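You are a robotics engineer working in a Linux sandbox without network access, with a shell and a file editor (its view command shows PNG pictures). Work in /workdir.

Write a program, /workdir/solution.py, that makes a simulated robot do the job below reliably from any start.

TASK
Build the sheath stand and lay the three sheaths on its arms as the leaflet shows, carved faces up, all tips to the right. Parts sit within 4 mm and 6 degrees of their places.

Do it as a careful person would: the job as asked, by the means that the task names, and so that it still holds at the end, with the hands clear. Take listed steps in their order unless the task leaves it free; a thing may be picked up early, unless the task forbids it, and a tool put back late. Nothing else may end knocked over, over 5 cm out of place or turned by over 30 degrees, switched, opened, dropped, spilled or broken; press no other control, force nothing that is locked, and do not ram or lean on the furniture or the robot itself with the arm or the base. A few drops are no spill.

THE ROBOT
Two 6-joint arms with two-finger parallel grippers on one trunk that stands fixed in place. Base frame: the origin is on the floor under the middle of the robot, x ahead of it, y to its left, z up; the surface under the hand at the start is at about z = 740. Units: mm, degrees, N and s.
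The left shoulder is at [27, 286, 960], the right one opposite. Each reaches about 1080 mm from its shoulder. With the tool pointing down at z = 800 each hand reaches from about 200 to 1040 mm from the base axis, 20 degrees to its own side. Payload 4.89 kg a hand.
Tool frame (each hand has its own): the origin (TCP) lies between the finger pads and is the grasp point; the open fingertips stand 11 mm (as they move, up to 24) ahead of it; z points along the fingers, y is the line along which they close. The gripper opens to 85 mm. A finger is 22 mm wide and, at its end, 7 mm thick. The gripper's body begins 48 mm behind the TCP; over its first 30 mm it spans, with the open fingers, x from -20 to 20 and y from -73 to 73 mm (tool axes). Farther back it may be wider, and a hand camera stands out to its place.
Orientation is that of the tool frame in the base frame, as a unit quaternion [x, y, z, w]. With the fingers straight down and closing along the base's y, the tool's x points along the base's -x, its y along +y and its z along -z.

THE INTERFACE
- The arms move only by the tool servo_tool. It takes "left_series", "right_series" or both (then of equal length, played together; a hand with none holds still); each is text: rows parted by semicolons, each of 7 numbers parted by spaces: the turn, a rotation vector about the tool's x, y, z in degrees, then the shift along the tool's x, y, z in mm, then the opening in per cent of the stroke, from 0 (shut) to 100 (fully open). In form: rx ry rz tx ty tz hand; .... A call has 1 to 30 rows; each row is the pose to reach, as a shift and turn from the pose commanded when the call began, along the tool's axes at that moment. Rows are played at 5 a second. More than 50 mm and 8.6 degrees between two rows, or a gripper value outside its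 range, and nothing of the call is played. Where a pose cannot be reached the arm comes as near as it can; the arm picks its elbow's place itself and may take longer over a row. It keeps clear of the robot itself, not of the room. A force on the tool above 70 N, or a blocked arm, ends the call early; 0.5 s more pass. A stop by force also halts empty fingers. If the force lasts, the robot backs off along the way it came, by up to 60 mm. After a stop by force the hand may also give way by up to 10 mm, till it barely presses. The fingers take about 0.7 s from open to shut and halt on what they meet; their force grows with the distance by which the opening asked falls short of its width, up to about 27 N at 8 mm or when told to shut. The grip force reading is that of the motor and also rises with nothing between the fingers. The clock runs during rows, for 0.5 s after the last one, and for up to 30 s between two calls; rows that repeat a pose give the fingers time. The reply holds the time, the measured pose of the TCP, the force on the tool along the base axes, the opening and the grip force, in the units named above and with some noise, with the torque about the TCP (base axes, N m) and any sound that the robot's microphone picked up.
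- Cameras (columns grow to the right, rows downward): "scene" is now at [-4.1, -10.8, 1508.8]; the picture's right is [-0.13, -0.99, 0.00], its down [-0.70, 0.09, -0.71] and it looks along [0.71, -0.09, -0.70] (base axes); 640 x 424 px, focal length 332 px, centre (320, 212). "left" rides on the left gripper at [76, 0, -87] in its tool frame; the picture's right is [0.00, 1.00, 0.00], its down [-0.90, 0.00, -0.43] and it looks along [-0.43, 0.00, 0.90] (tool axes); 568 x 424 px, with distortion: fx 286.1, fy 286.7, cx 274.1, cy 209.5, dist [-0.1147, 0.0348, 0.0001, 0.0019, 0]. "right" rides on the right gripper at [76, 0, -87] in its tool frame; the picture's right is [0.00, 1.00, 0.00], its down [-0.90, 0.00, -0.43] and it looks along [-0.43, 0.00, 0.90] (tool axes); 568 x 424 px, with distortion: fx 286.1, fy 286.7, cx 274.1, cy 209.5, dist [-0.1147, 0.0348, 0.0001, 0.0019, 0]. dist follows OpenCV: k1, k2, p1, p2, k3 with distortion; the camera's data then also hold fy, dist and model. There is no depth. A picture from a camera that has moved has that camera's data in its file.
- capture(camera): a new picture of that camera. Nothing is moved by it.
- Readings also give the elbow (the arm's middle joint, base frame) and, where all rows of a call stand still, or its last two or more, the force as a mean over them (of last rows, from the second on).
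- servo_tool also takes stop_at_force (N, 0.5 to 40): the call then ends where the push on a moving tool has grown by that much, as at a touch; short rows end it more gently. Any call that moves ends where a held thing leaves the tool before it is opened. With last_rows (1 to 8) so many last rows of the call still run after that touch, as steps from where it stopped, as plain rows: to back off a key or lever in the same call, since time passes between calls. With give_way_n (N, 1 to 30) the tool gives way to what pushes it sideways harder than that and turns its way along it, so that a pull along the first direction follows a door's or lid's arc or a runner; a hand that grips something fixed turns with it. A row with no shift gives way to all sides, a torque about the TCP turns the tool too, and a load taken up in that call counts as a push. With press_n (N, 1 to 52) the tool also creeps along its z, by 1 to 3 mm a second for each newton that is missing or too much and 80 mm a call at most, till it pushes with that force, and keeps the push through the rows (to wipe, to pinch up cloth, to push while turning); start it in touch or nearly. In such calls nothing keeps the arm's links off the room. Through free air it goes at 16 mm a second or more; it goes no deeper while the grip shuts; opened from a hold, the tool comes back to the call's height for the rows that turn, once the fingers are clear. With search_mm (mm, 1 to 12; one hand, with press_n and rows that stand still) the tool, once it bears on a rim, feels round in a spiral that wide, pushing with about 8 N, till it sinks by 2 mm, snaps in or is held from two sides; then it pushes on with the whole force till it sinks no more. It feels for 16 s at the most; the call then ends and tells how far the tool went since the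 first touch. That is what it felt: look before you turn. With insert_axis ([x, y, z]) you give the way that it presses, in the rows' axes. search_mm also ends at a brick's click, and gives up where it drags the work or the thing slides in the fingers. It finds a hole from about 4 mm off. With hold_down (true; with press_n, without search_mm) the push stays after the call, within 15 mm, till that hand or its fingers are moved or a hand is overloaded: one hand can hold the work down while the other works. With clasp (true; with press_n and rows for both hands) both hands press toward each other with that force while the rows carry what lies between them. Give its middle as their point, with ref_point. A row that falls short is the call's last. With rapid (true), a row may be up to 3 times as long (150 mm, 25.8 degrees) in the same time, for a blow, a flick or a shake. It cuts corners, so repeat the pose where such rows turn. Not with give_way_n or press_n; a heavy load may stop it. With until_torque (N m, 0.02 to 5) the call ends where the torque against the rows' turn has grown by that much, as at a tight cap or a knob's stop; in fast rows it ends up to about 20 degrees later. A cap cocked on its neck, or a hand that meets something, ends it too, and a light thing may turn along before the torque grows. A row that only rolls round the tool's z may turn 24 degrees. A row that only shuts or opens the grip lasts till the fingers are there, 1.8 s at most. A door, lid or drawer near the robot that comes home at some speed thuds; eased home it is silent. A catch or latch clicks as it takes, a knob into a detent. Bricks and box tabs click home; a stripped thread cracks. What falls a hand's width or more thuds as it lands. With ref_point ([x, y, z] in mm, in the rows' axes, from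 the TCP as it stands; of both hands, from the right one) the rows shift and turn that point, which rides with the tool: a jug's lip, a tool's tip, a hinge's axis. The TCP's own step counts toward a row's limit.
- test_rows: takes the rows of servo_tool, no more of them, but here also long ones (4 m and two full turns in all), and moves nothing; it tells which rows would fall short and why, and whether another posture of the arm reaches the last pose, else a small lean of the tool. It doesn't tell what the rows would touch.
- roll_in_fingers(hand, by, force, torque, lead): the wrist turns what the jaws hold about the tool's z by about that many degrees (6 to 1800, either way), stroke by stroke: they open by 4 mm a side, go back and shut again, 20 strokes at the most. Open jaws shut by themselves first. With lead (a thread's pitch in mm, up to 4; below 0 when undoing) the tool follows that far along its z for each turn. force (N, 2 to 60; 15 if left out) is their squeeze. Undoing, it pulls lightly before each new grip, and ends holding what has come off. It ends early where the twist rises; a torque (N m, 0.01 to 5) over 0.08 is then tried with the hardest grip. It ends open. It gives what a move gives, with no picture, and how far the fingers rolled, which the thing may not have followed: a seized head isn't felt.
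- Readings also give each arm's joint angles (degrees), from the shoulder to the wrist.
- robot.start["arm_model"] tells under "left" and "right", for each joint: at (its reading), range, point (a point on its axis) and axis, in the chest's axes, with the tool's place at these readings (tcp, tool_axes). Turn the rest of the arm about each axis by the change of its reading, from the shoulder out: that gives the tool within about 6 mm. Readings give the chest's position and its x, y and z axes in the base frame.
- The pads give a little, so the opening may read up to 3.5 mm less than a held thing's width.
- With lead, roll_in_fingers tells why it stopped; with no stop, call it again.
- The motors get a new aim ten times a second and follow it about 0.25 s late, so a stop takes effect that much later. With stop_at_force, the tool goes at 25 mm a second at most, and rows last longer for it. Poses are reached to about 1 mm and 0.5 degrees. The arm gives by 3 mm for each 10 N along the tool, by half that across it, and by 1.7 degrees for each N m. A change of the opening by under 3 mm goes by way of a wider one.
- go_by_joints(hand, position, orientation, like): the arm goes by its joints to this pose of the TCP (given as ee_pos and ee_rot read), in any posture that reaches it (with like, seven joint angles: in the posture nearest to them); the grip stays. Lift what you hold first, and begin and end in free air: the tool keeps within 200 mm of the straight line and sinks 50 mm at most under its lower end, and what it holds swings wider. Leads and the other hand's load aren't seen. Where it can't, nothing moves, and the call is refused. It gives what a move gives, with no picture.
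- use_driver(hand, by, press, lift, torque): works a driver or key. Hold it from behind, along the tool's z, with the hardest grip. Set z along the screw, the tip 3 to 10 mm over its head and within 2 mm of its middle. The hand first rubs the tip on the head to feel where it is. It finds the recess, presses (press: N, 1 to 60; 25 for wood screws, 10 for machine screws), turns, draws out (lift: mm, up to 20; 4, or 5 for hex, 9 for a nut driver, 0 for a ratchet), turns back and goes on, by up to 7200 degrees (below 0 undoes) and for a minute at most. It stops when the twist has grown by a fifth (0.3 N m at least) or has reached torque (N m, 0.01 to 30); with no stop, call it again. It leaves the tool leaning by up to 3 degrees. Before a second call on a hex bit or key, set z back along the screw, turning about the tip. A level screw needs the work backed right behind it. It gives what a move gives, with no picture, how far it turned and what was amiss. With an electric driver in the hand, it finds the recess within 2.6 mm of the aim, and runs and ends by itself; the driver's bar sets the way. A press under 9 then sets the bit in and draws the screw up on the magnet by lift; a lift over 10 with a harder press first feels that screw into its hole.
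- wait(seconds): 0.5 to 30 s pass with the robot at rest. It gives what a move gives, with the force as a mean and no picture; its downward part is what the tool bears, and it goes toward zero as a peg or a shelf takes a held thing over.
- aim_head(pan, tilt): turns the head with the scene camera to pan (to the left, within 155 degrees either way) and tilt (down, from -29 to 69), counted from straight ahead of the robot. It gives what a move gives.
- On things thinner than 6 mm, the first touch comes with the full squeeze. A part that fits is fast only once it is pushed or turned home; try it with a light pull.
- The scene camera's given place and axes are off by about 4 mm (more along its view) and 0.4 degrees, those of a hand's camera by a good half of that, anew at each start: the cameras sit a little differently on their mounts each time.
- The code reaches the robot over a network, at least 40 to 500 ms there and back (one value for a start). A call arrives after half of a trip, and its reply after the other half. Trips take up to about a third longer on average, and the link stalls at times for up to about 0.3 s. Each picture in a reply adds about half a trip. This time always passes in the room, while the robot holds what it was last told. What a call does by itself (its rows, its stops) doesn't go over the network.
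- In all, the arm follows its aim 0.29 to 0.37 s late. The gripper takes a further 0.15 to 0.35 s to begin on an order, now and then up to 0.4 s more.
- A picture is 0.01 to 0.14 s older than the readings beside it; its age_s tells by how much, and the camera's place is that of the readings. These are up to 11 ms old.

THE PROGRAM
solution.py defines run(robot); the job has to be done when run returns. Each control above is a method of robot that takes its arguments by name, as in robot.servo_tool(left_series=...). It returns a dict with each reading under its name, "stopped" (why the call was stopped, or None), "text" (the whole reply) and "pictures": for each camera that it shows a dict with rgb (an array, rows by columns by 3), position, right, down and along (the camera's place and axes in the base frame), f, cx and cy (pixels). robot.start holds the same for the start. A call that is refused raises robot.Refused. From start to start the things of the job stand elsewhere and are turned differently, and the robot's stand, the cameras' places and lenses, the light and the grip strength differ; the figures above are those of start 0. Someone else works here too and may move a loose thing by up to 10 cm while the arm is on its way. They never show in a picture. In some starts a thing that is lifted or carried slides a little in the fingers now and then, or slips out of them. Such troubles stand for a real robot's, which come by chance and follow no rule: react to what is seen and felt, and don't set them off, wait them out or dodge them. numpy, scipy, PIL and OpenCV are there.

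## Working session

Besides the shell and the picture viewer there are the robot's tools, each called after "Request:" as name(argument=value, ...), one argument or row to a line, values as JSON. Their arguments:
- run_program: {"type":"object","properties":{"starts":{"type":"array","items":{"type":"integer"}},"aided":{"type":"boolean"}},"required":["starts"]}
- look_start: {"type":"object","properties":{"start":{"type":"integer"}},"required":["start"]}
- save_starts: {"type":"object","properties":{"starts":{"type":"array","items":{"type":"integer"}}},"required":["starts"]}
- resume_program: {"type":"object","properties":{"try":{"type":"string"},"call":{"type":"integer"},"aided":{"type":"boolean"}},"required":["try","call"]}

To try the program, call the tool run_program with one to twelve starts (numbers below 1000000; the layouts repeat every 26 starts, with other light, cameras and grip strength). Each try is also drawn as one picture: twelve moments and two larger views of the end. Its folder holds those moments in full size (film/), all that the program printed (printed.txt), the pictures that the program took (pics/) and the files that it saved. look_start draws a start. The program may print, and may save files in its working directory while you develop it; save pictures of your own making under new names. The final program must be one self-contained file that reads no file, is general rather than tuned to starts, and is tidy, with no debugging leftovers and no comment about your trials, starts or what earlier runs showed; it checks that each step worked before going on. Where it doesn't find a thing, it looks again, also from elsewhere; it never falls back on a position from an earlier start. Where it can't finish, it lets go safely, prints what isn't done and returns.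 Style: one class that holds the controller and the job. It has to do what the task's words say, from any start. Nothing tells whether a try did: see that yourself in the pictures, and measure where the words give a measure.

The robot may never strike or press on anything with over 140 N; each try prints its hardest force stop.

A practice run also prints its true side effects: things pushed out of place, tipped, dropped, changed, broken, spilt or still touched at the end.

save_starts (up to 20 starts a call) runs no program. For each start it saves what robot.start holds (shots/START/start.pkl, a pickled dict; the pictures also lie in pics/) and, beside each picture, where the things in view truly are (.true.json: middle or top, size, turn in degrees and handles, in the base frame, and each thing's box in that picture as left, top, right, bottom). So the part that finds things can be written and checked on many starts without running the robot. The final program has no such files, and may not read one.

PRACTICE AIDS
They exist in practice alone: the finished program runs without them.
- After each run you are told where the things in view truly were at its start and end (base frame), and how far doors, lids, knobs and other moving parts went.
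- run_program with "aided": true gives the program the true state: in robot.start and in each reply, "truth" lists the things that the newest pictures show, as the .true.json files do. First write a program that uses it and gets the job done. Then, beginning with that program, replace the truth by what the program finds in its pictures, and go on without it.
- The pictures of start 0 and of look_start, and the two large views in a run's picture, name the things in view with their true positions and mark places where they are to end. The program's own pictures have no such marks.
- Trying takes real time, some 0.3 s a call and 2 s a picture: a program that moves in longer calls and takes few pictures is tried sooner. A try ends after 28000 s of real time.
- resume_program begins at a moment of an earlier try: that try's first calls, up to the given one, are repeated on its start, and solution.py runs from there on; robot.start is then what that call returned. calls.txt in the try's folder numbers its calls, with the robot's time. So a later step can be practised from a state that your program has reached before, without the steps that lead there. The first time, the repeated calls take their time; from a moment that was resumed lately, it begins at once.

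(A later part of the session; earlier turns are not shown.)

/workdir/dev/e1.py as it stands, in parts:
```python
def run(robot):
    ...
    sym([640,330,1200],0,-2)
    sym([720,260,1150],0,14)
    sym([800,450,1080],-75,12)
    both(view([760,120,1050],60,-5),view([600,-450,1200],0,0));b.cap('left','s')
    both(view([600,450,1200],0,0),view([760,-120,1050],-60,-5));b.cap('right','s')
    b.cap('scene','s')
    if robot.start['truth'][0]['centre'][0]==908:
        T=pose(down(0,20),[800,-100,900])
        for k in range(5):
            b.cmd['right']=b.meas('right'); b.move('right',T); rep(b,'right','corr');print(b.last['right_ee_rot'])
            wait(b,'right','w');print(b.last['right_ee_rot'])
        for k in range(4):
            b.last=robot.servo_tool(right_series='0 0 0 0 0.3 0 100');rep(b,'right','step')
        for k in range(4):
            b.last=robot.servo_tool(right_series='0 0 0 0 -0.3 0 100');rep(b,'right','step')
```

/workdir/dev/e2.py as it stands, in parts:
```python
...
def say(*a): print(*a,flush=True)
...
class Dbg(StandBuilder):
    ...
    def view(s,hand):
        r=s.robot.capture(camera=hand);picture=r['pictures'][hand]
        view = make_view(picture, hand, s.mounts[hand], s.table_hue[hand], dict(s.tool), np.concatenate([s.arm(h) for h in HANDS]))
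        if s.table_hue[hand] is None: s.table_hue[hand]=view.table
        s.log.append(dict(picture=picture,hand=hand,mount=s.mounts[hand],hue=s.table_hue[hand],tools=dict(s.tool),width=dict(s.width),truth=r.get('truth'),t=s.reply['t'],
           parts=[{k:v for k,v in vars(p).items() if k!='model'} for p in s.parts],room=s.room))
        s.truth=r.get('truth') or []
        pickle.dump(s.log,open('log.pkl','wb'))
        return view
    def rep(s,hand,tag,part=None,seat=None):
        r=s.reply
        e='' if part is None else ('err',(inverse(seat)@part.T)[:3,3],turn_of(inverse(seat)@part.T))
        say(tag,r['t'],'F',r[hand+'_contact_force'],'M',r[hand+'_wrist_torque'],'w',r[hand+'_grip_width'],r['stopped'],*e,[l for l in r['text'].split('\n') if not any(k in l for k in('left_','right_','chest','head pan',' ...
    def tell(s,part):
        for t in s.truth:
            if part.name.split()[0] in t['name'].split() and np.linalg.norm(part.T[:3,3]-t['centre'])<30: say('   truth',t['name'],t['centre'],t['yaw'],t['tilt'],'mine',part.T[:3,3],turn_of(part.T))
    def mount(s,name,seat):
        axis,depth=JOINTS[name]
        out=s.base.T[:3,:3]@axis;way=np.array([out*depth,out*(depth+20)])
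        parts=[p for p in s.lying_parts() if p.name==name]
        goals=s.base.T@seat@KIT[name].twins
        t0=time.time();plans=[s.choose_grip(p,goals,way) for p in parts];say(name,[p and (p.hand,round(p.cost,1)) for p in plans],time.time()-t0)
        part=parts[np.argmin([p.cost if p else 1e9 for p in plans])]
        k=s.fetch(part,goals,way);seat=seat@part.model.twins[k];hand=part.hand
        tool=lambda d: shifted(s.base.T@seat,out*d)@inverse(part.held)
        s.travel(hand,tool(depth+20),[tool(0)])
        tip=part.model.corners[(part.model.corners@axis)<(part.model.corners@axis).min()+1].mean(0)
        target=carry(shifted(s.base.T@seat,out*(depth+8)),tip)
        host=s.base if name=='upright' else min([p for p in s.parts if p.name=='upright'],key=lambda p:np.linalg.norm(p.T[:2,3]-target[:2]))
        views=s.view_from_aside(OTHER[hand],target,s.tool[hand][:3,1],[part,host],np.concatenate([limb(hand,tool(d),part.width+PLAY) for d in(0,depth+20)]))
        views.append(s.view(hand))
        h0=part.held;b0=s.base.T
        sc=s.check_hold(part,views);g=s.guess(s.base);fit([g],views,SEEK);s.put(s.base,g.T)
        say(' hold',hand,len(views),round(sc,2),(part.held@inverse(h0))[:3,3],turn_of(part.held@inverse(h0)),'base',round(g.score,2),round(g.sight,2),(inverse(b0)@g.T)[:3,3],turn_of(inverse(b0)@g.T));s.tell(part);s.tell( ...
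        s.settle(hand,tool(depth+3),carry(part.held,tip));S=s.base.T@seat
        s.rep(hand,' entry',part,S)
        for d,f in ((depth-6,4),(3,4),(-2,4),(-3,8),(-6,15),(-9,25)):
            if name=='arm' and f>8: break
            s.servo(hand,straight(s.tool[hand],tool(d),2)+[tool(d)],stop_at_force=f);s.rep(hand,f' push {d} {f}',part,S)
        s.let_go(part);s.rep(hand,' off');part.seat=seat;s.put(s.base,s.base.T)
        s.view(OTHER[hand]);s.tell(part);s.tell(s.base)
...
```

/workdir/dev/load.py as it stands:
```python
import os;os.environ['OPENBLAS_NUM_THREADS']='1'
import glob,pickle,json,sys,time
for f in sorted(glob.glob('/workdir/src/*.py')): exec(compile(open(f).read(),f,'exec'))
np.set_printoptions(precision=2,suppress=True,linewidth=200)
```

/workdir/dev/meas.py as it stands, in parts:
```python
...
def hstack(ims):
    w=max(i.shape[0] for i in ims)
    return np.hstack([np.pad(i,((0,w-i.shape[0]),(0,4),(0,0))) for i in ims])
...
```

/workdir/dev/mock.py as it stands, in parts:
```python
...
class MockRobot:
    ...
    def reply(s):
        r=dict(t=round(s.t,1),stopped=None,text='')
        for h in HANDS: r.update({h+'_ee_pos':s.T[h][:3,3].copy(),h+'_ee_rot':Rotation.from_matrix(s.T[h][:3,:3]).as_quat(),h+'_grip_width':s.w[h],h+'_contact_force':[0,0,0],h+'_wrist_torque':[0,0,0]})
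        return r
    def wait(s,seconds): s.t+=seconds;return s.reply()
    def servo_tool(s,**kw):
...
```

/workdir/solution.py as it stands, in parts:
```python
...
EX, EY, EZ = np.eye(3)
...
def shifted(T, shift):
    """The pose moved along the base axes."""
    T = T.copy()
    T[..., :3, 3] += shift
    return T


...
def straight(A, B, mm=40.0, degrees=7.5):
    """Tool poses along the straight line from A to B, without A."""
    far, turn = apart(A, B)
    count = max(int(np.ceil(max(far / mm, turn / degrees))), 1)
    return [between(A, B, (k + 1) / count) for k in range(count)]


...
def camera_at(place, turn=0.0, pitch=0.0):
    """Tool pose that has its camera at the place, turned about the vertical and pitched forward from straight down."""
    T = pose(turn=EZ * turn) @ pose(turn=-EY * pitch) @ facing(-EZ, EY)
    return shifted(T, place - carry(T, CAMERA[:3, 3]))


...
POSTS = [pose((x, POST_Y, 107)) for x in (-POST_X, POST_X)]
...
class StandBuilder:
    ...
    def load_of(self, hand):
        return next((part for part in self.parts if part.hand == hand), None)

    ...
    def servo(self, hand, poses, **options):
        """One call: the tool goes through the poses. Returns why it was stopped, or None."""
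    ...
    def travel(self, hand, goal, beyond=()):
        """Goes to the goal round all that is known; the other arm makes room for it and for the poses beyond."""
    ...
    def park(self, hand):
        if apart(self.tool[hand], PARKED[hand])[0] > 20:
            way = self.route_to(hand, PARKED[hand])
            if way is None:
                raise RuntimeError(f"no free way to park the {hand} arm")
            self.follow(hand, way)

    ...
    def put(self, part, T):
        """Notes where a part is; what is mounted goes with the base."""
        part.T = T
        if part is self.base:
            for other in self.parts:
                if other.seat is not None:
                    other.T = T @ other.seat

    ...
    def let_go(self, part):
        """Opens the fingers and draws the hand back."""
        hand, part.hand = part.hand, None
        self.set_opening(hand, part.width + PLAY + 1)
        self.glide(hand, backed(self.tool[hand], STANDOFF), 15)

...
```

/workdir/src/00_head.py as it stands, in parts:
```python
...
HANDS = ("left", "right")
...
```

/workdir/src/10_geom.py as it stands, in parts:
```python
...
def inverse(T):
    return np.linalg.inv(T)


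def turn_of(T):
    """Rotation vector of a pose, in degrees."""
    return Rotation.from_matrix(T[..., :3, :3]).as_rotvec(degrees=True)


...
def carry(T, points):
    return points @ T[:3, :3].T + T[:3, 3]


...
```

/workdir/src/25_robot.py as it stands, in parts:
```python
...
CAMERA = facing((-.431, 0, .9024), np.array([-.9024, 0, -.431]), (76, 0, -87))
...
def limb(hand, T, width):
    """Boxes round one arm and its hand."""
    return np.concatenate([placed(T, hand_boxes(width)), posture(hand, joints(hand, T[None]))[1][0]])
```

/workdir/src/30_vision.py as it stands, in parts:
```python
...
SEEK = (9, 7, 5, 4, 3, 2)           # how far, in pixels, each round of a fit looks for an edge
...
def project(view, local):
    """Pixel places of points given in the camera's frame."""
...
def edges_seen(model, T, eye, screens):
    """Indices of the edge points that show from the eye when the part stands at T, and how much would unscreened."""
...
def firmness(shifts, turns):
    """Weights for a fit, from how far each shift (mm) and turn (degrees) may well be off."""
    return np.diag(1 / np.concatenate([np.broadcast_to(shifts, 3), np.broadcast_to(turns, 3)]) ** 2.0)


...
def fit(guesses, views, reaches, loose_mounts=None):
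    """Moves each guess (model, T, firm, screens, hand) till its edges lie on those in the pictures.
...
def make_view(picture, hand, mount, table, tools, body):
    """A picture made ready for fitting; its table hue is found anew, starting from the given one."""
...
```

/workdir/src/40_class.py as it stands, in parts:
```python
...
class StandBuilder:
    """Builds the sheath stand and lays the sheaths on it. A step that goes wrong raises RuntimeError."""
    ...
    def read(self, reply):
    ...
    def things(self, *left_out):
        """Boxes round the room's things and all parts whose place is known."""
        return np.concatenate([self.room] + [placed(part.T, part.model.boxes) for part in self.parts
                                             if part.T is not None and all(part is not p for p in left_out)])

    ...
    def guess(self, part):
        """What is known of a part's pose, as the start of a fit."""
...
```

View /workdir/runs/008_start2/film.png

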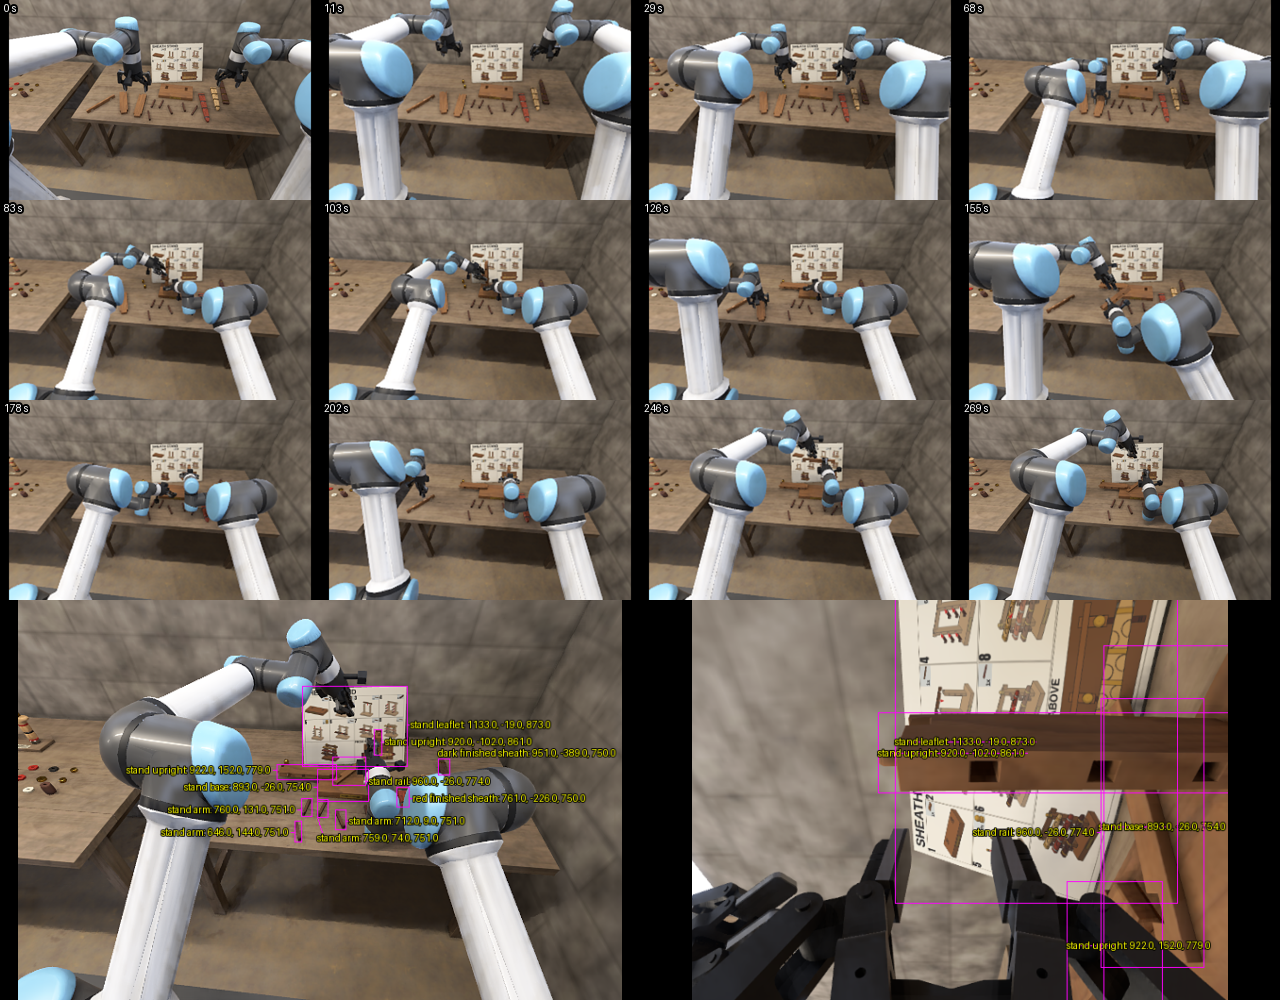

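```bash
cd /workdir && cat > dev/logs.py <<'E'
exec(open('/workdir/dev/load.py').read())
def load(run):
    f=sorted(glob.glob(f'/workdir/runs/{run}*/log.pkl'))[-1];L=[]
    with open(f,'rb') as h:
        while True:
            try: x=pickle.load(h)
            except EOFError: break
            L+=x if isinstance(x,list) else [x]
    return L
def V(e,mount=None):
    return make_view(e['picture'],e['hand'],e['mount'] if mount is None else mount,e['hue'],e['tools'],np.concatenate([limb(h,e['tools'][h],e['width'][h]) for h in HANDS]))
class Fake:
    def __init__(s,e):
        s.start={}
        for h in HANDS: s.start.update({h+'_ee_pos':e['tools'][h][:3,3],h+'_ee_rot':Rotation.from_matrix(e['tools'][h][:3,:3]).as_quat(),h+'_grip_width':e['width'][h],h+'_contact_force':[0,0,0]})
def state(e):
    b=StandBuilder(Fake(e));b.room=e['room']
    for p,d in zip(b.parts,e['parts']): vars(p).update(d)
    return b
def draw(v,items,scale=2,gain=1.2,crop=None):
    im=cv2.resize(np.clip(v.rgb[:,:,::-1]*gain,0,255).astype('u1'),None,fx=scale,fy=scale,interpolation=cv2.INTER_CUBIC)
    for model,T,screens in items:
        i=edges_seen(model,T,v.T[:3,3],np.concatenate([screens,v.body]))[0]
        if not len(i): continue
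        for p in (project(v,carry(inverse(v.T)@T,model.points[i]))+.5)*scale-.5:
            if np.abs(p).max()<9999: cv2.circle(im,(int(round(p[0])),int(round(p[1]))),0 if scale<2 else 1,(0,255,0),-1)
    return im
def show(b,v,**k): return draw(v,[(p.model,p.T,b.things(p)) for p in b.parts if p.T is not None],**k)
def sheet(ims,n,name='a'):
    ims=list(ims)
    while len(ims)%n: ims.append(ims[0]*0)
    cv2.imwrite(f'/workdir/v/{name}.png',np.vstack([np.hstack(ims[i:i+n]) for i in range(0,len(ims),n)]))
E
cat > dev/t.py <<'E'
exec(open('dev/logs.py').read())
L=load('008')
for i,e in enumerate(L): print(i,e['t'],e['hand'],e['picture']['position'],(inverse(e['tools'][e['hand']]@CAMERA)@V(e,np.eye(4)).T)[:3,3],turn_of(inverse(e['tools'][e['hand']]@CAMERA)@V(e,np.eye(4)).T))
sheet([show(state(L[i]),V(L[i]),scale=1.6) for i in (9,10,15,16)],2)
E
rm -f v/a.png; python3 dev/t.py
```

```text
0 4.1 left [ 639.3  330.5 1199. ] [-0.07 -0.23  0.21] [-0.03 -0.06 -0.01]
1 4.1 right [ 639.4 -329.2 1199.4] [-0.15  0.02  0.7 ] [-0.05  0.01 -0.02]
2 9.4 left [ 719.2  258.9 1151.1] [-0.25 -0.34 -0.05] [-0.04 -0.03 -0.02]
3 9.4 right [ 720.4 -261.2 1149.2] [-0.16 -0.36  0.34] [-0.1   0.03  0.05]
4 17.7 left [ 799.7  451.  1078.5] [-0.55  0.28  0.17] [ 0.08 -0.02  0.02]
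5 17.7 right [ 800.6 -449.5 1080.5] [-0.4  -0.23  0.36] [ 0.04 -0.03 -0.01]
6 23.8 left [ 759.6  120.5 1049.5] [0.67 0.25 0.38] [ 0.1  -0.08  0.08]
7 29.3 right [ 759.7 -120.8 1050. ] [-0.21  0.76  0.69] [0.04 0.07 0.06]
8 62.7 left [754.2 217.3 929.8] [-0.11 -0.1   0.5 ] [-0.05  0.06  0.  ]
9 83.1 right [783.1 -37.8 799.9] [-0.43 -0.36  0.08] [ 0.06 -0.03  0.03]
10 83.1 left [933.9 174.8 887.4] [-0.8   0.03  0.45] [0.03 0.07 0.1 ]
11 108.0 right [783.1 -37.6 800. ] [-0.38 -0.07 -0.05] [ 0.06 -0.01  0.03]
12 117.3 left [667.6 317.8 909.1] [ 0.22 -0.51 -0.07] [ 0.03 -0.09  0.09]
13 123.1 left [606.3 316.9 908.1] [ 0.07 -0.21 -0.16] [ 0.05 -0.02 -0.02]
14 143.7 left [758.3  88.4 982.2] [0.35 0.38 0.4 ] [ 0.11 -0.04  0.02]
15 143.7 right [537.6  17.3 959.7] [ 0.3  -0.24 -0.15] [ 0.02 -0.1  -0.03]
16 167.7 left [723.3  91.2 814.5] [ 0.    0.37 -0.24] [ 0.03 -0.06 -0.12]
17 167.7 right [800.5 -97.1 909.5] [0.03 0.16 0.26] [ 0.07 -0.08 -0.  ]
18 190.2 left [723.3  91.2 814.6] [-0.06  0.37 -0.02] [ 0.02 -0.03 -0.01]
19 202.1 left [694.2 513.3 925.3] [-0.44  0.31  0.19] [0.05 0.03 0.06]
20 221.3 left [757.3 104.4 999.7] [0.34 0.37 0.44] [0.07 0.05 0.07]
21 221.3 right [633.5 -52.2 947.2] [ 0.6  -0.38 -0.12] [ 0.01 -0.02  0.07]
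22 245.4 left [ 840.6  -25.4 1170.7] [ 0.58  1.02 -0.1 ] [ 0.08 -0.04  0.05]
23 245.4 right [ 849.7 -147.1  995.6] [ 0.59 -0.26  0.57] [-0.04 -0.1   0.01]
```

View /workdir/v/a.png

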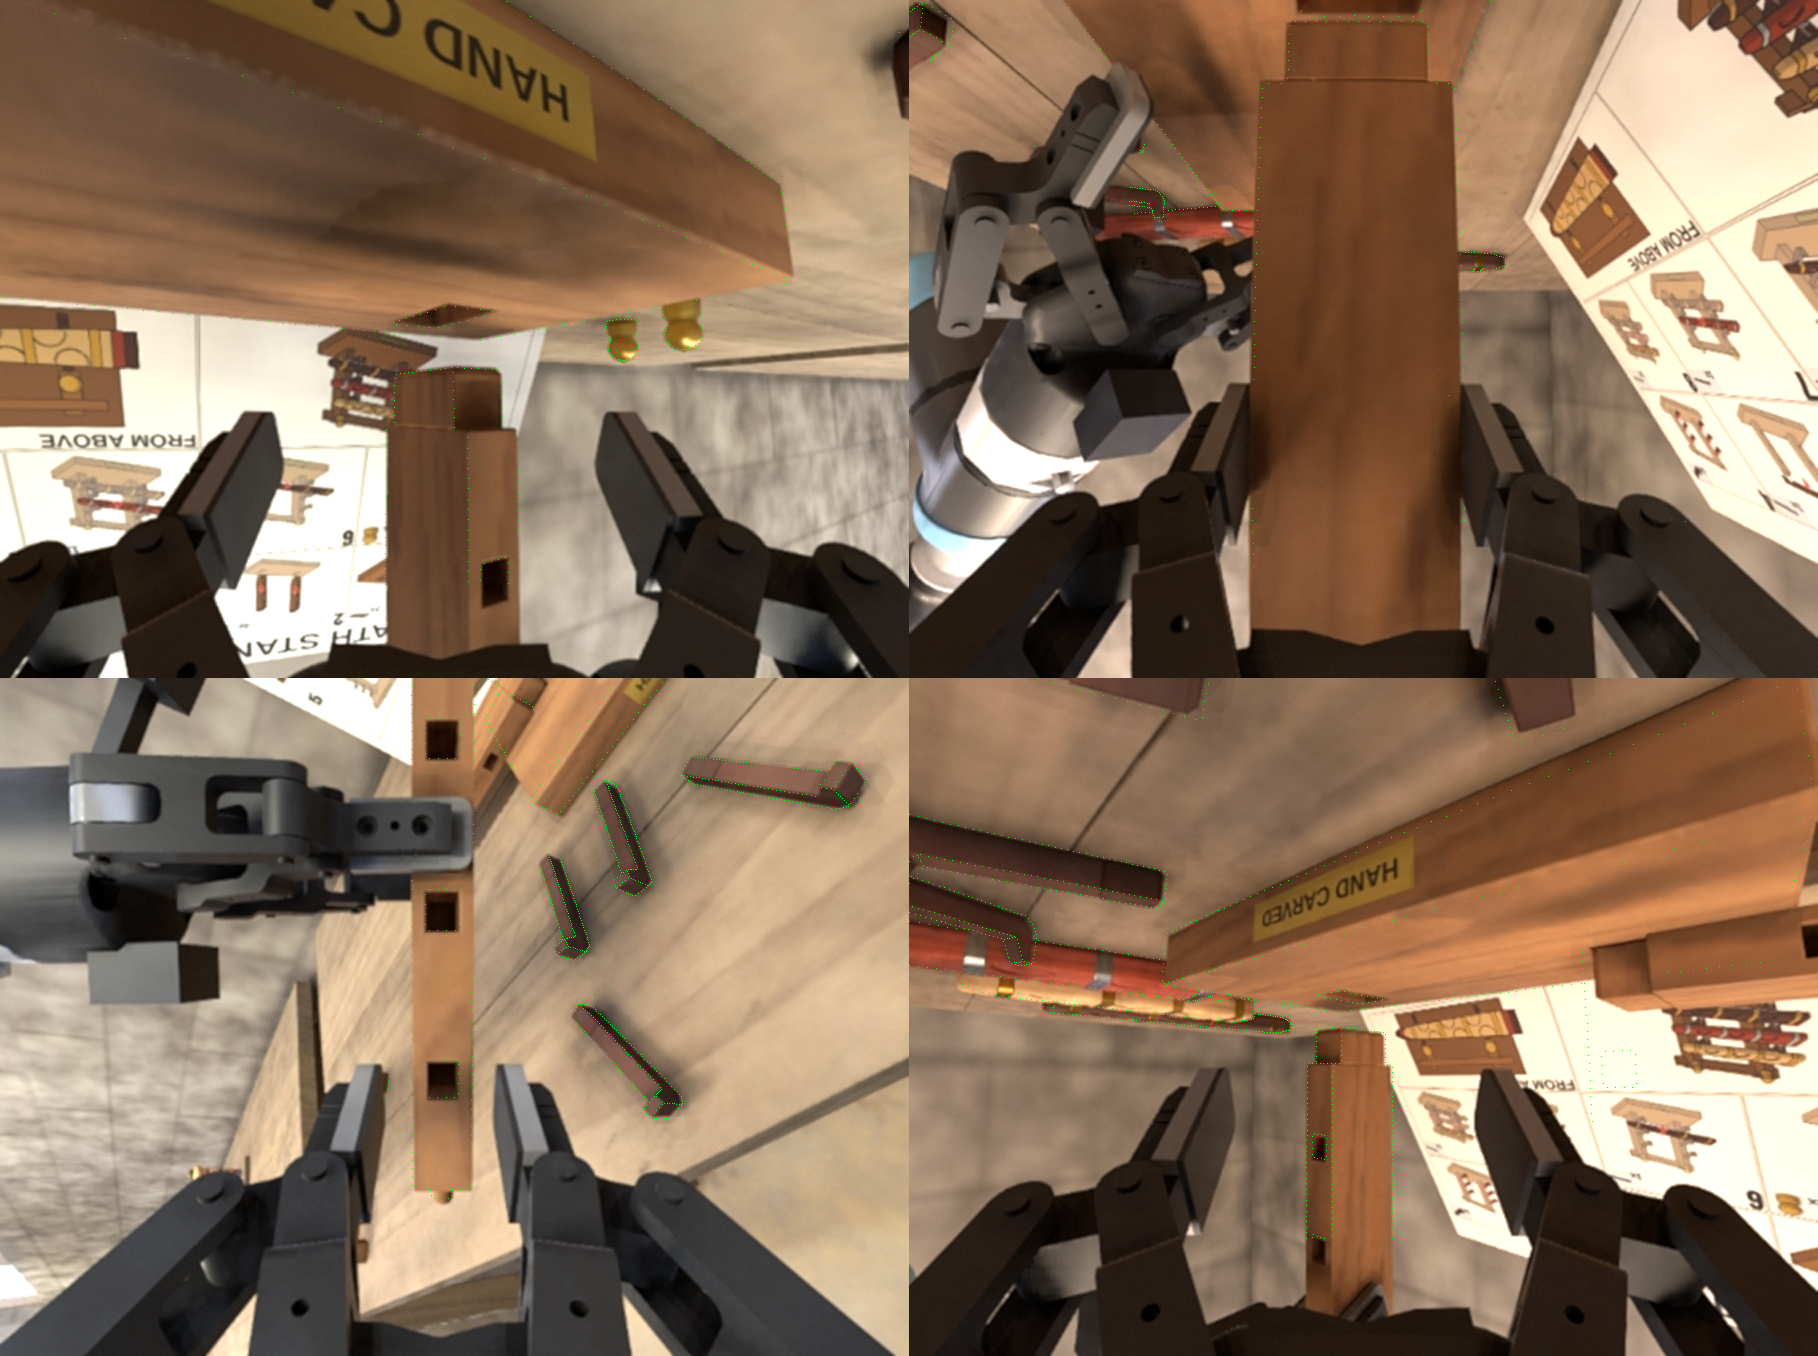

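```bash
cd /workdir && grep -n -E " (83\.[0-9]|8[4-9]\.[0-9]|9[0-3]\.[0-9]) s" runs/008_start2/calls.txt; python3 - <<'E'
s=open('dev/e2.py').read()
open('dev/dbg.py','w').write(s[:s.index('    def mount(s,name,seat)')].replace("pickle.dump(s.log,open('log.pkl','wb'))","pickle.dump(s.log.pop(),open('log.pkl','ab'))").replace("""r['stopped'],*e,[l for l in r['text'].split('\\n') if not any(k in l for k in('left_','right_','chest','head pan','joints allow','t: '))])""","""*e,[l[:170] for l in r['text'].split('\\n') if not l.startswith(('left_','right_','chest','head pan','t: ')) and 'joints allow' not in l])""")+'''
def restore(robot,run,i):
    import glob
    L=[]
    with open(sorted(glob.glob(f'/workdir/runs/{run}*/log.pkl'))[-1],'rb') as h:
        while True:
            try: x=pickle.load(h)
            except EOFError: break
            L+=x if isinstance(x,list) else [x]
    if 'left_ee_pos' not in robot.start: robot.start=robot.wait(seconds=.5)
    b=Dbg(robot);e=L[i];b.room=e['room']
    for p,d in zip(b.parts,e['parts']): vars(p).update(d)
    for x in L[:i+1]: b.mounts[x['hand']]=x['mount'];b.table_hue[x['hand']]=x['hue']
    for h in HANDS: b.opening[h]=0 if b.load_of(h) else b.width[h]
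    b.zone=e.get('zone') or (np.array([610,-420.]),np.array([1100,560.]))
    b.read(robot.start)
    return b
''')
E
cat > dev/e3.py <<'E'
def run(robot):
    b=restore(robot,'008',10);part=b.load_of('left');S=b.base.T@POSTS[0]
    b.rep('left','start',part,S)
    T=b.tool['left']
    b.servo('left',[T]*2,press_n=10,search_mm=4,insert_axis=list(T[:3,:3].T@-EZ));b.rep('left','search',part,S);say(b.reply['text'][-700:])
    b.servo('left',[b.tool['left']]*3);b.rep('left','still',part,S)
    T=b.tool['left']
    b.servo('left',straight(T,shifted(T,EZ*5),1),stop_at_force=4);b.rep('left','pull',part,S)
    b.servo('left',straight(b.tool['left'],shifted(T,-EZ*3),1),stop_at_force=12);b.rep('left','down',part,S)
    b.let_go(part);part.seat=POSTS[0];b.put(b.base,b.base.T);b.park('left')
    b.travel('right',camera_at((780,-90,930),15,12))
    for k in range(14):
        step=['0 0 0 0 0.3 0 100','0 0 0 0.3 0 0 100'][k//7]
        robot.servo_tool(right_series=step+';'+step);b.read(robot.wait(seconds=.5));b.view('right');say(b.reply['right_ee_pos'],b.reply['right_ee_rot'],b.reply['right_joint angles'])
    b.tell(part);b.tell(b.base)
E
cat src/*.py dev/dbg.py dev/e3.py > solution.py; python3 -c "import solution"
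```

```text
24:24 83.1 s servo_tool
25:25 83.5 s capture
26:26 84.1 s capture
27:27 86.1 s servo_tool
28:28 87.5 s servo_tool
29:29 88.9 s servo_tool
30:30 90.3 s servo_tool
31:31 92.1 s servo_tool
32:32 93.6 s servo_tool
```

Request:
resume_program(
  try="008_start2",
  call=30,
  aided=true,
)

```text
start 2: the program crashed; ended at 122 s after 8 calls; force stops 0; side effects: none; picture: runs/009_start2/film.png
truly, at the start (base frame, mm): stand base middle [896.0, -27.0, 754.0], turned -93.0 degrees; stand upright middle [739.0, 219.0, 750.0], turned 97.0 degrees; brass finial middle [1004.0, 246.0, 755.0], turned 167.0 degrees; stand arm middle [646.0, 144.0, 751.0], turned -73.0 degrees; stand arm middle [760.0, 131.0, 751.0], turned -100.0 degrees; stand arm middle [759.0, 74.0, 751.0], turned -105.0 degrees; stand upright middle [755.0, 344.0, 750.0], turned 100.0 degrees; brass finial middle [940.0, 220.0, 755.0], turned 13.0 degrees; stand arm middle [712.0, 9.0, 751.0], turned -69.0 degrees; stand arm middle [745.0, -85.0, 751.0], turned -79.0 degrees; stand arm middle [720.0, -156.0, 751.0], turned 63.0 degrees; stand rail middle [720.0, 494.0, 753.0], turned -37.0 degrees; dark finished sheath middle [951.0, -389.0, 750.0], turned -3.0 degrees; red finished sheath middle [761.0, -226.0, 750.0], turned -176.0 degrees; pale finished sheath middle [855.0, -316.0, 750.0], turned 180.0 degrees
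truly, at the end (base frame, mm): stand base middle [896.0, -26.0, 754.0], turned -94.0 degrees; stand upright middle [929.0, 47.0, 861.0], turned -95.0 degrees; brass finial middle [1004.0, 246.0, 755.0], turned 167.0 degrees; stand arm middle [646.0, 144.0, 751.0], turned -73.0 degrees; stand arm middle [760.0, 131.0, 751.0], turned -100.0 degrees; stand arm middle [759.0, 74.0, 751.0], turned -105.0 degrees; stand upright middle [755.0, 344.0, 750.0], turned 100.0 degrees; brass finial middle [940.0, 220.0, 755.0], turned 13.0 degrees; stand arm middle [712.0, 9.0, 751.0], turned -69.0 degrees; stand arm middle [745.0, -85.0, 751.0], turned -79.0 degrees; stand arm middle [720.0, -156.0, 751.0], turned 63.0 degrees; stand rail middle [720.0, 494.0, 753.0], turned -37.0 degrees; dark finished sheath middle [951.0, -389.0, 750.0], turned -3.0 degrees; red finished sheath middle [761.0, -226.0, 750.0], turned -176.0 degrees; pale finished sheath middle [855.0, -316.0, 750.0], turned 180.0 degrees; stand leaflet middle [1133.0, -19.0, 873.0], turned -81.0 degrees
start 88.4 F [-0.1, -0.1, -1.2] M [0.0, 0.02, 0.0] w 54.1 err [ 1.11  0.5  23.52] [ 0.12 -0.26 -0.4 ] []
search 107.6 F [2.0, -1.7, 6.9] M [-0.2, -0.04, 0.11] w 54.1 err [ 1.03 -0.83 -1.84] [ 0.39 -0.83 -2.12] ['the left tool went since the first touch: [-0.6, -0.4, -2.1]']
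19.7
left_joint angles: [1.0, 73.8, 0.0, 27.9, 94.3, 29.6, -99.0]
left_elbow: [468.5, 405.3, 1079.3]
right_ee_pos: [882.1, 19.6, 815.1]
right_ee_rot: [-0.228, 0.851, 0.125, 0.456]
right_contact_force: [-0.6, -0.4, -0.1]
right_mean force: [0.01, 0.06, 0.02]
right_wrist_torque: [0.0, 0.02, 0.03]
right_grip_width: 85.2
right_gripper_force: 0.1
right_joint angles: [17.0, 64.6, 0.0, 70.2, 190.5, 78.9, -7.2]
right_elbow: [426.9, -302.1, 1142.3]
left joints allow a turn about the tool's z of: [70.0, -270.0]
the left tool went since the first touch: [-0.6, -0.4, -2.1]
chest position: [0.0, -0.0, 960.0]
chest axes: [[1.0, 0.0, 0.0001], [0.0, 1.0, 0.0], [-0.0001, 0.0, 1.0]]
head pan, tilt: [5.9, 43.4]
still 109.2 F [2.7, -0.6, 7.1] M [-0.19, -0.04, 0.08] w 54.1 err [ 1.03 -0.73 -1.84] [ 0.39 -0.83 -2.12] []
pull 111.4 F [2.3, -0.2, -2.3] M [-0.04, -0.17, 0.07] w 54.1 err [ 1.49 -0.9  -1.63] [ 0.37 -0.47 -2.13] []
down 113.2 F [1.6, 0.2, 4.3] M [-0.16, 0.01, 0.13] w 54.1 err [ 0.45 -1.33 -1.63] [ 0.33 -0.84 -2.35] []
Traceback (most recent call last):
  File "solution.py", line 1321, in run
    b.travel('right',camera_at((780,-90,930),15,12))
    ~~~~~~~~^^^^^^^^^^^^^^^^^^^^^^^^^^^^^^^^^^^^^^^^
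  File "solution.py", line 960, in travel
    self.follow(hand, way + [goal])
    ~~~~~~~~~~~^^^^^^^^^^^^^^^^^^^^
  File "solution.py", line 924, in follow
    stopped = self.servo(hand, poses[:30])
  File "solution.py", line 912, in servo
    self.read(self.robot.servo_tool(**{hand + "_series": series}, **options))
              ~~~~~~~~~~~~~~~~~~~~~^^^^^^^^^^^^^^^^^^^^^^^^^^^^^^^^^^^^^^^^^
Refused: 100.235 is not a number from 0 to 100
```

```bash
cd /workdir && sed -i 's/else b.width\[h\]$/else min(b.width[h],85)/' dev/dbg.py && python3 - <<'E'
s=open('dev/e3.py').read()
s=s.replace(";say(b.reply['text'][-700:])","")
s=s.replace("""    b.servo('left',straight(T,shifted(T,EZ*5),1),stop_at_force=4);b.rep('left','pull',part,S)
    b.servo('left',straight(b.tool['left'],shifted(T,-EZ*3),1),stop_at_force=12);b.rep('left','down',part,S)
""","""    for k in range(5):
        T=b.tool['left'];b.servo('left',straight(T,shifted(T,EZ*2.5),1)+[shifted(T,EZ*2.5)]*2);b.rep('left','pull',part,S)
    for k in range(6):
        T=b.tool['left'];b.servo('left',straight(T,shifted(T,-EZ*2.5),1)+[shifted(T,-EZ*2.5)]*2);b.rep('left','down',part,S)
""")
open('dev/e3.py','w').write(s)
E
cat src/*.py dev/dbg.py dev/e3.py > solution.py; python3 -c "import solution"; cat runs/009_start2/calls.txt | tail -12
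```

```text
26 82.3 s capture
27 84.3 s servo_tool
28 85.7 s servo_tool
29 87.1 s servo_tool
30 88.4 s servo_tool
31 107.6 s servo_tool
32 109.2 s servo_tool
33 111.4 s servo_tool
34 113.2 s servo_tool
35 115.2 s servo_tool
36 117.2 s servo_tool
37 121.5 s servo_tool
```

Request:
resume_program(
  try="008_start2",
  call=30,
  aided=true,
)

```text
start 2: the program ran to its end; ended at 191 s after 59 calls; force stops 0; side effects: none; picture: runs/010_start2/film.png
truly, at the start (base frame, mm): stand base middle [896.0, -27.0, 754.0], turned -93.0 degrees; stand upright middle [739.0, 219.0, 750.0], turned 97.0 degrees; brass finial middle [1004.0, 246.0, 755.0], turned 167.0 degrees; stand arm middle [646.0, 144.0, 751.0], turned -73.0 degrees; stand arm middle [760.0, 131.0, 751.0], turned -100.0 degrees; stand arm middle [759.0, 74.0, 751.0], turned -105.0 degrees; stand upright middle [755.0, 344.0, 750.0], turned 100.0 degrees; brass finial middle [940.0, 220.0, 755.0], turned 13.0 degrees; stand arm middle [712.0, 9.0, 751.0], turned -69.0 degrees; stand arm middle [745.0, -85.0, 751.0], turned -79.0 degrees; stand arm middle [720.0, -156.0, 751.0], turned 63.0 degrees; stand rail middle [720.0, 494.0, 753.0], turned -37.0 degrees; dark finished sheath middle [951.0, -389.0, 750.0], turned -3.0 degrees; red finished sheath middle [761.0, -226.0, 750.0], turned -176.0 degrees; pale finished sheath middle [855.0, -316.0, 750.0], turned 180.0 degrees
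truly, at the end (base frame, mm): stand base middle [896.0, -26.0, 754.0], turned -94.0 degrees; stand upright middle [929.0, 47.0, 861.0], turned -95.0 degrees; brass finial middle [1004.0, 246.0, 755.0], turned 167.0 degrees; stand arm middle [646.0, 144.0, 751.0], turned -73.0 degrees; stand arm middle [760.0, 131.0, 751.0], turned -100.0 degrees; stand arm middle [759.0, 74.0, 751.0], turned -105.0 degrees; stand upright middle [755.0, 344.0, 750.0], turned 100.0 degrees; brass finial middle [940.0, 220.0, 755.0], turned 13.0 degrees; stand arm middle [712.0, 9.0, 751.0], turned -69.0 degrees; stand arm middle [745.0, -85.0, 751.0], turned -79.0 degrees; stand arm middle [720.0, -156.0, 751.0], turned 63.0 degrees; stand rail middle [720.0, 494.0, 753.0], turned -37.0 degrees; dark finished sheath middle [951.0, -389.0, 750.0], turned -3.0 degrees; red finished sheath middle [761.0, -226.0, 750.0], turned -176.0 degrees; pale finished sheath middle [855.0, -316.0, 750.0], turned 180.0 degrees; stand leaflet middle [1133.0, -19.0, 873.0], turned -81.0 degrees
 ] [ 0.27 -0.59 -2.1 ] []
pull 115.2 F [0.1, 0.1, -4.7] M [0.04, -0.13, 0.21] w 54.1 err [ 1.11 -1.78  0.72] [ 0.27 -0.3  -2.28] []
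pull 117.2 F [0.8, -1.7, -3.1] M [-0.09, -0.12, 0.11] w 54.1 err [ 1.02 -1.48  3.79] [ 0.39 -0.54 -2.3 ] []
pull 119.2 F [-0.3, -0.7, -2.9] M [0.02, 0.0, 0.11] w 54.1 err [ 1.3  -1.16  6.47] [ 0.23 -0.48 -2.21] []
down 121.2 F [2.2, 0.2, 0.2] M [0.01, -0.15, 0.1] w 54.1 err [ 1.21 -1.45  4.77] [ 0.46 -0.47 -2.27] []
down 123.2 F [1.9, 0.3, 0.1] M [-0.06, -0.18, 0.14] w 54.1 err [ 1.12 -1.55  2.47] [ 0.46 -0.47 -2.27] []
down 125.2 F [2.5, -1.0, 1.5] M [-0.09, -0.25, 0.15] w 54.1 err [ 0.94 -1.64 -0.01] [ 0.53 -0.54 -2.22] []
down 127.2 F [2.4, -0.7, 5.2] M [-0.13, -0.1, 0.14] w 54.1 err [ 0.73 -1.26 -1.38] [ 0.42 -0.65 -2.2 ] []
down 129.2 F [2.0, -0.3, 7.7] M [-0.2, 0.0, 0.07] w 54.1 err [ 0.45 -1.33 -1.43] [ 0.33 -0.84 -2.35] []
down 131.2 F [3.5, -0.5, 13.5] M [-0.19, 0.09, 0.05] w 54.1 err [ 0.25 -0.91 -1.61] [ 0.36 -0.95 -2.24] []
[869.0, -66.3, 862.0] [-0.127, 0.986, 0.013, 0.106] [14.9, 55.7, 0.0, 52.5, 120.4, 90.2, 0.2]
[869.0, -66.3, 862.0] [-0.127, 0.986, 0.013, 0.106] [14.9, 55.7, 0.0, 52.5, 120.4, 90.2, 0.2]
[868.7, -65.5, 861.1] [-0.127, 0.986, 0.013, 0.106] [15.0, 55.8, 0.0, 52.4, 120.5, 90.2, 0.3]
[868.7, -65.5, 861.1] [-0.127, 0.986, 0.013, 0.106] [15.0, 55.8, 0.0, 52.4, 120.5, 90.2, 0.3]
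[868.7, -65.5, 861.1] [-0.127, 0.986, 0.013, 0.106] [15.0, 55.8, 0.0, 52.4, 120.5, 90.2, 0.3]
[868.7, -65.5, 861.1] [-0.127, 0.986, 0.013, 0.106] [15.0, 55.8, 0.0, 52.4, 120.5, 90.2, 0.3]
[868.8, -64.6, 861.0] [-0.127, 0.986, 0.013, 0.106] [15.1, 55.9, 0.0, 52.3, 120.4, 90.2, 0.3]
[868.8, -64.6, 861.0] [-0.127, 0.986, 0.013, 0.106] [15.1, 55.9, 0.0, 52.3, 120.4, 90.2, 0.3]
[867.8, -64.7, 860.9] [-0.127, 0.986, 0.013, 0.106] [15.1, 55.7, 0.0, 52.6, 120.6, 90.2, 0.3]
[867.8, -64.7, 860.9] [-0.127, 0.986, 0.013, 0.106] [15.1, 55.7, 0.0, 52.6, 120.6, 90.2, 0.3]
[867.8, -64.7, 860.9] [-0.127, 0.986, 0.013, 0.106] [15.1, 55.7, 0.0, 52.6, 120.6, 90.2, 0.3]
[867.8, -64.7, 860.9] [-0.127, 0.986, 0.013, 0.106] [15.1, 55.7, 0.0, 52.6, 120.6, 90.2, 0.3]
[867.0, -64.8, 861.3] [-0.127, 0.986, 0.013, 0.106] [15.1, 55.5, 0.0, 52.9, 120.7, 90.2, 0.3]
[867.0, -64.7, 861.3] [-0.127, 0.986, 0.013, 0.106] [15.1, 55.5, 0.0, 52.9, 120.7, 90.2, 0.3]
   truth stand upright [929.0, 47.0, 861.0] -95.0 0 mine [928.9   46.21 861.  ] [ -0.     0.   -93.37]
   truth stand base [896.0, -26.0, 754.0] -94.0 0 mine [896.53 -27.01 754.  ] [ -0.     0.   -93.37]
```

```bash
cd /workdir && cat > dev/t.py <<'E'
exec(open('dev/logs.py').read())
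L=load('010');b=state(L[0]);T0=None
for i,e in enumerate(L):
    v=V(e);g=b.guess(b.base);g.firm=firmness((30,30,30),(1e-2,1e-2,20));
    gs=[g];fit(gs,[v],SEEK)
    print(i,e['tools']['right'][:3,3],e['picture']['position'],e['picture']['along']*1000,e['picture']['right']*1000,'base',g.T[:3,3],round(g.score,2))
E
python3 dev/t.py; head -8 runs/010_start2/printed.txt | cut -c1-200
```

```text
0 [869.  -66.3 862. ] [779.8 -90.1 930.6] [ 593.3  153.4 -790.2] [-253.5  967.4   -2.5] base [896.49 -26.4  753.65] 0.8
1 [869.  -66.3 862. ] [779.8 -90.1 930.6] [ 593.3  153.4 -790.2] [-253.5  967.4   -2.5] base [896.49 -26.42 753.64] 0.8
2 [868.7 -65.5 861.1] [779.7 -89.  929.6] [ 593.   153.1 -790.5] [-253.6  967.3   -2.9] base [896.47 -26.37 753.54] 0.8
3 [868.7 -65.5 861.1] [779.7 -89.  929.7] [ 593.   153.1 -790.5] [-253.6  967.3   -2.9] base [896.47 -26.37 753.63] 0.8
4 [868.7 -65.5 861.1] [779.7 -89.  929.6] [ 593.   153.1 -790.5] [-253.6  967.3   -2.9] base [896.47 -26.37 753.52] 0.8
5 [868.7 -65.5 861.1] [779.7 -89.  929.7] [ 593.   153.1 -790.5] [-253.6  967.3   -2.9] base [896.47 -26.38 753.63] 0.8
6 [868.8 -64.6 861. ] [779.7 -88.  929.7] [ 593.1  153.4 -790.3] [-253.6  967.3   -2.5] base [896.6  -26.31 753.69] 0.8
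7 [868.8 -64.6 861. ] [779.7 -88.  929.7] [ 593.1  153.4 -790.3] [-253.6  967.3   -2.5] base [896.6  -26.3  753.72] 0.8
8 [867.8 -64.7 860.9] [778.6 -88.3 929.7] [ 593.1  153.2 -790.4] [-253.6  967.3   -2.7] base [896.5  -26.54 753.67] 0.8
9 [867.8 -64.7 860.9] [778.6 -88.3 929.7] [ 593.1  153.2 -790.4] [-253.6  967.3   -2.7] base [896.49 -26.54 753.7 ] 0.8
10 [867.8 -64.7 860.9] [778.6 -88.3 929.7] [ 593.1  153.2 -790.4] [-253.6  967.3   -2.7] base [896.5  -26.53 753.69] 0.8
11 [867.8 -64.7 860.9] [778.6 -88.3 929.7] [ 593.1  153.2 -790.5] [-253.6  967.3   -2.7] base [896.49 -26.53 753.69] 0.8
12 [867.  -64.8 861.3] [777.8 -88.4 929.6] [ 593.   153.4 -790.4] [-253.6  967.3   -2.6] base [896.7  -26.49 753.61] 0.8
13 [867.  -64.7 861.3] [777.8 -88.4 929.6] [ 593.1  153.4 -790.4] [-253.6  967.3   -2.6] base [896.69 -26.5  753.62] 0.8
start 88.4 F [-0.1, -0.1, -1.2] M [0.0, 0.02, 0.0] w 54.1 err [ 1.11  0.5  23.52] [ 0.12 -0.26 -0.4 ] []
search 107.6 F [2.0, -1.7, 6.9] M [-0.2, -0.04, 0.11] w 54.1 err [ 1.03 -0.83 -1.84] [ 0.39 -0.83 -2.12] ['the left tool went since the first touch: [-0.6, -0.4, -2.1]']
still 109.2 F [2.6, -0.6, 7.1] M [-0.19, -0.04, 0.08] w 54.1 err [ 1.03 -0.73 -1.84] [ 0.39 -0.83 -2.12] []
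pull 111.2 F [2.8, -0.6, 3.5] M [-0.14, -0.16, 0.09] w 54.1 err [ 1.21 -0.72 -1.77] [ 0.38 -0.69 -2.13] []
pull 113.2 F [1.0, -0.5, -2.0] M [-0.08, -0.2, 0.13] w 54.1 err [ 0.82 -1.25 -1.6 ] [ 0.27 -0.59 -2.1 ] []
pull 115.2 F [0.1, 0.1, -4.7] M [0.04, -0.13, 0.21] w 54.1 err [ 1.11 -1.78  0.72] [ 0.27 -0.3  -2.28] []
pull 117.2 F [0.8, -1.7, -3.1] M [-0.09, -0.12, 0.11] w 54.1 err [ 1.02 -1.48  3.79] [ 0.39 -0.54 -2.3 ] []
pull 119.2 F [-0.3, -0.7, -2.9] M [0.02, 0.0, 0.11] w 54.1 err [ 1.3  -1.16  6.47] [ 0.23 -0.48 -2.21] []
```

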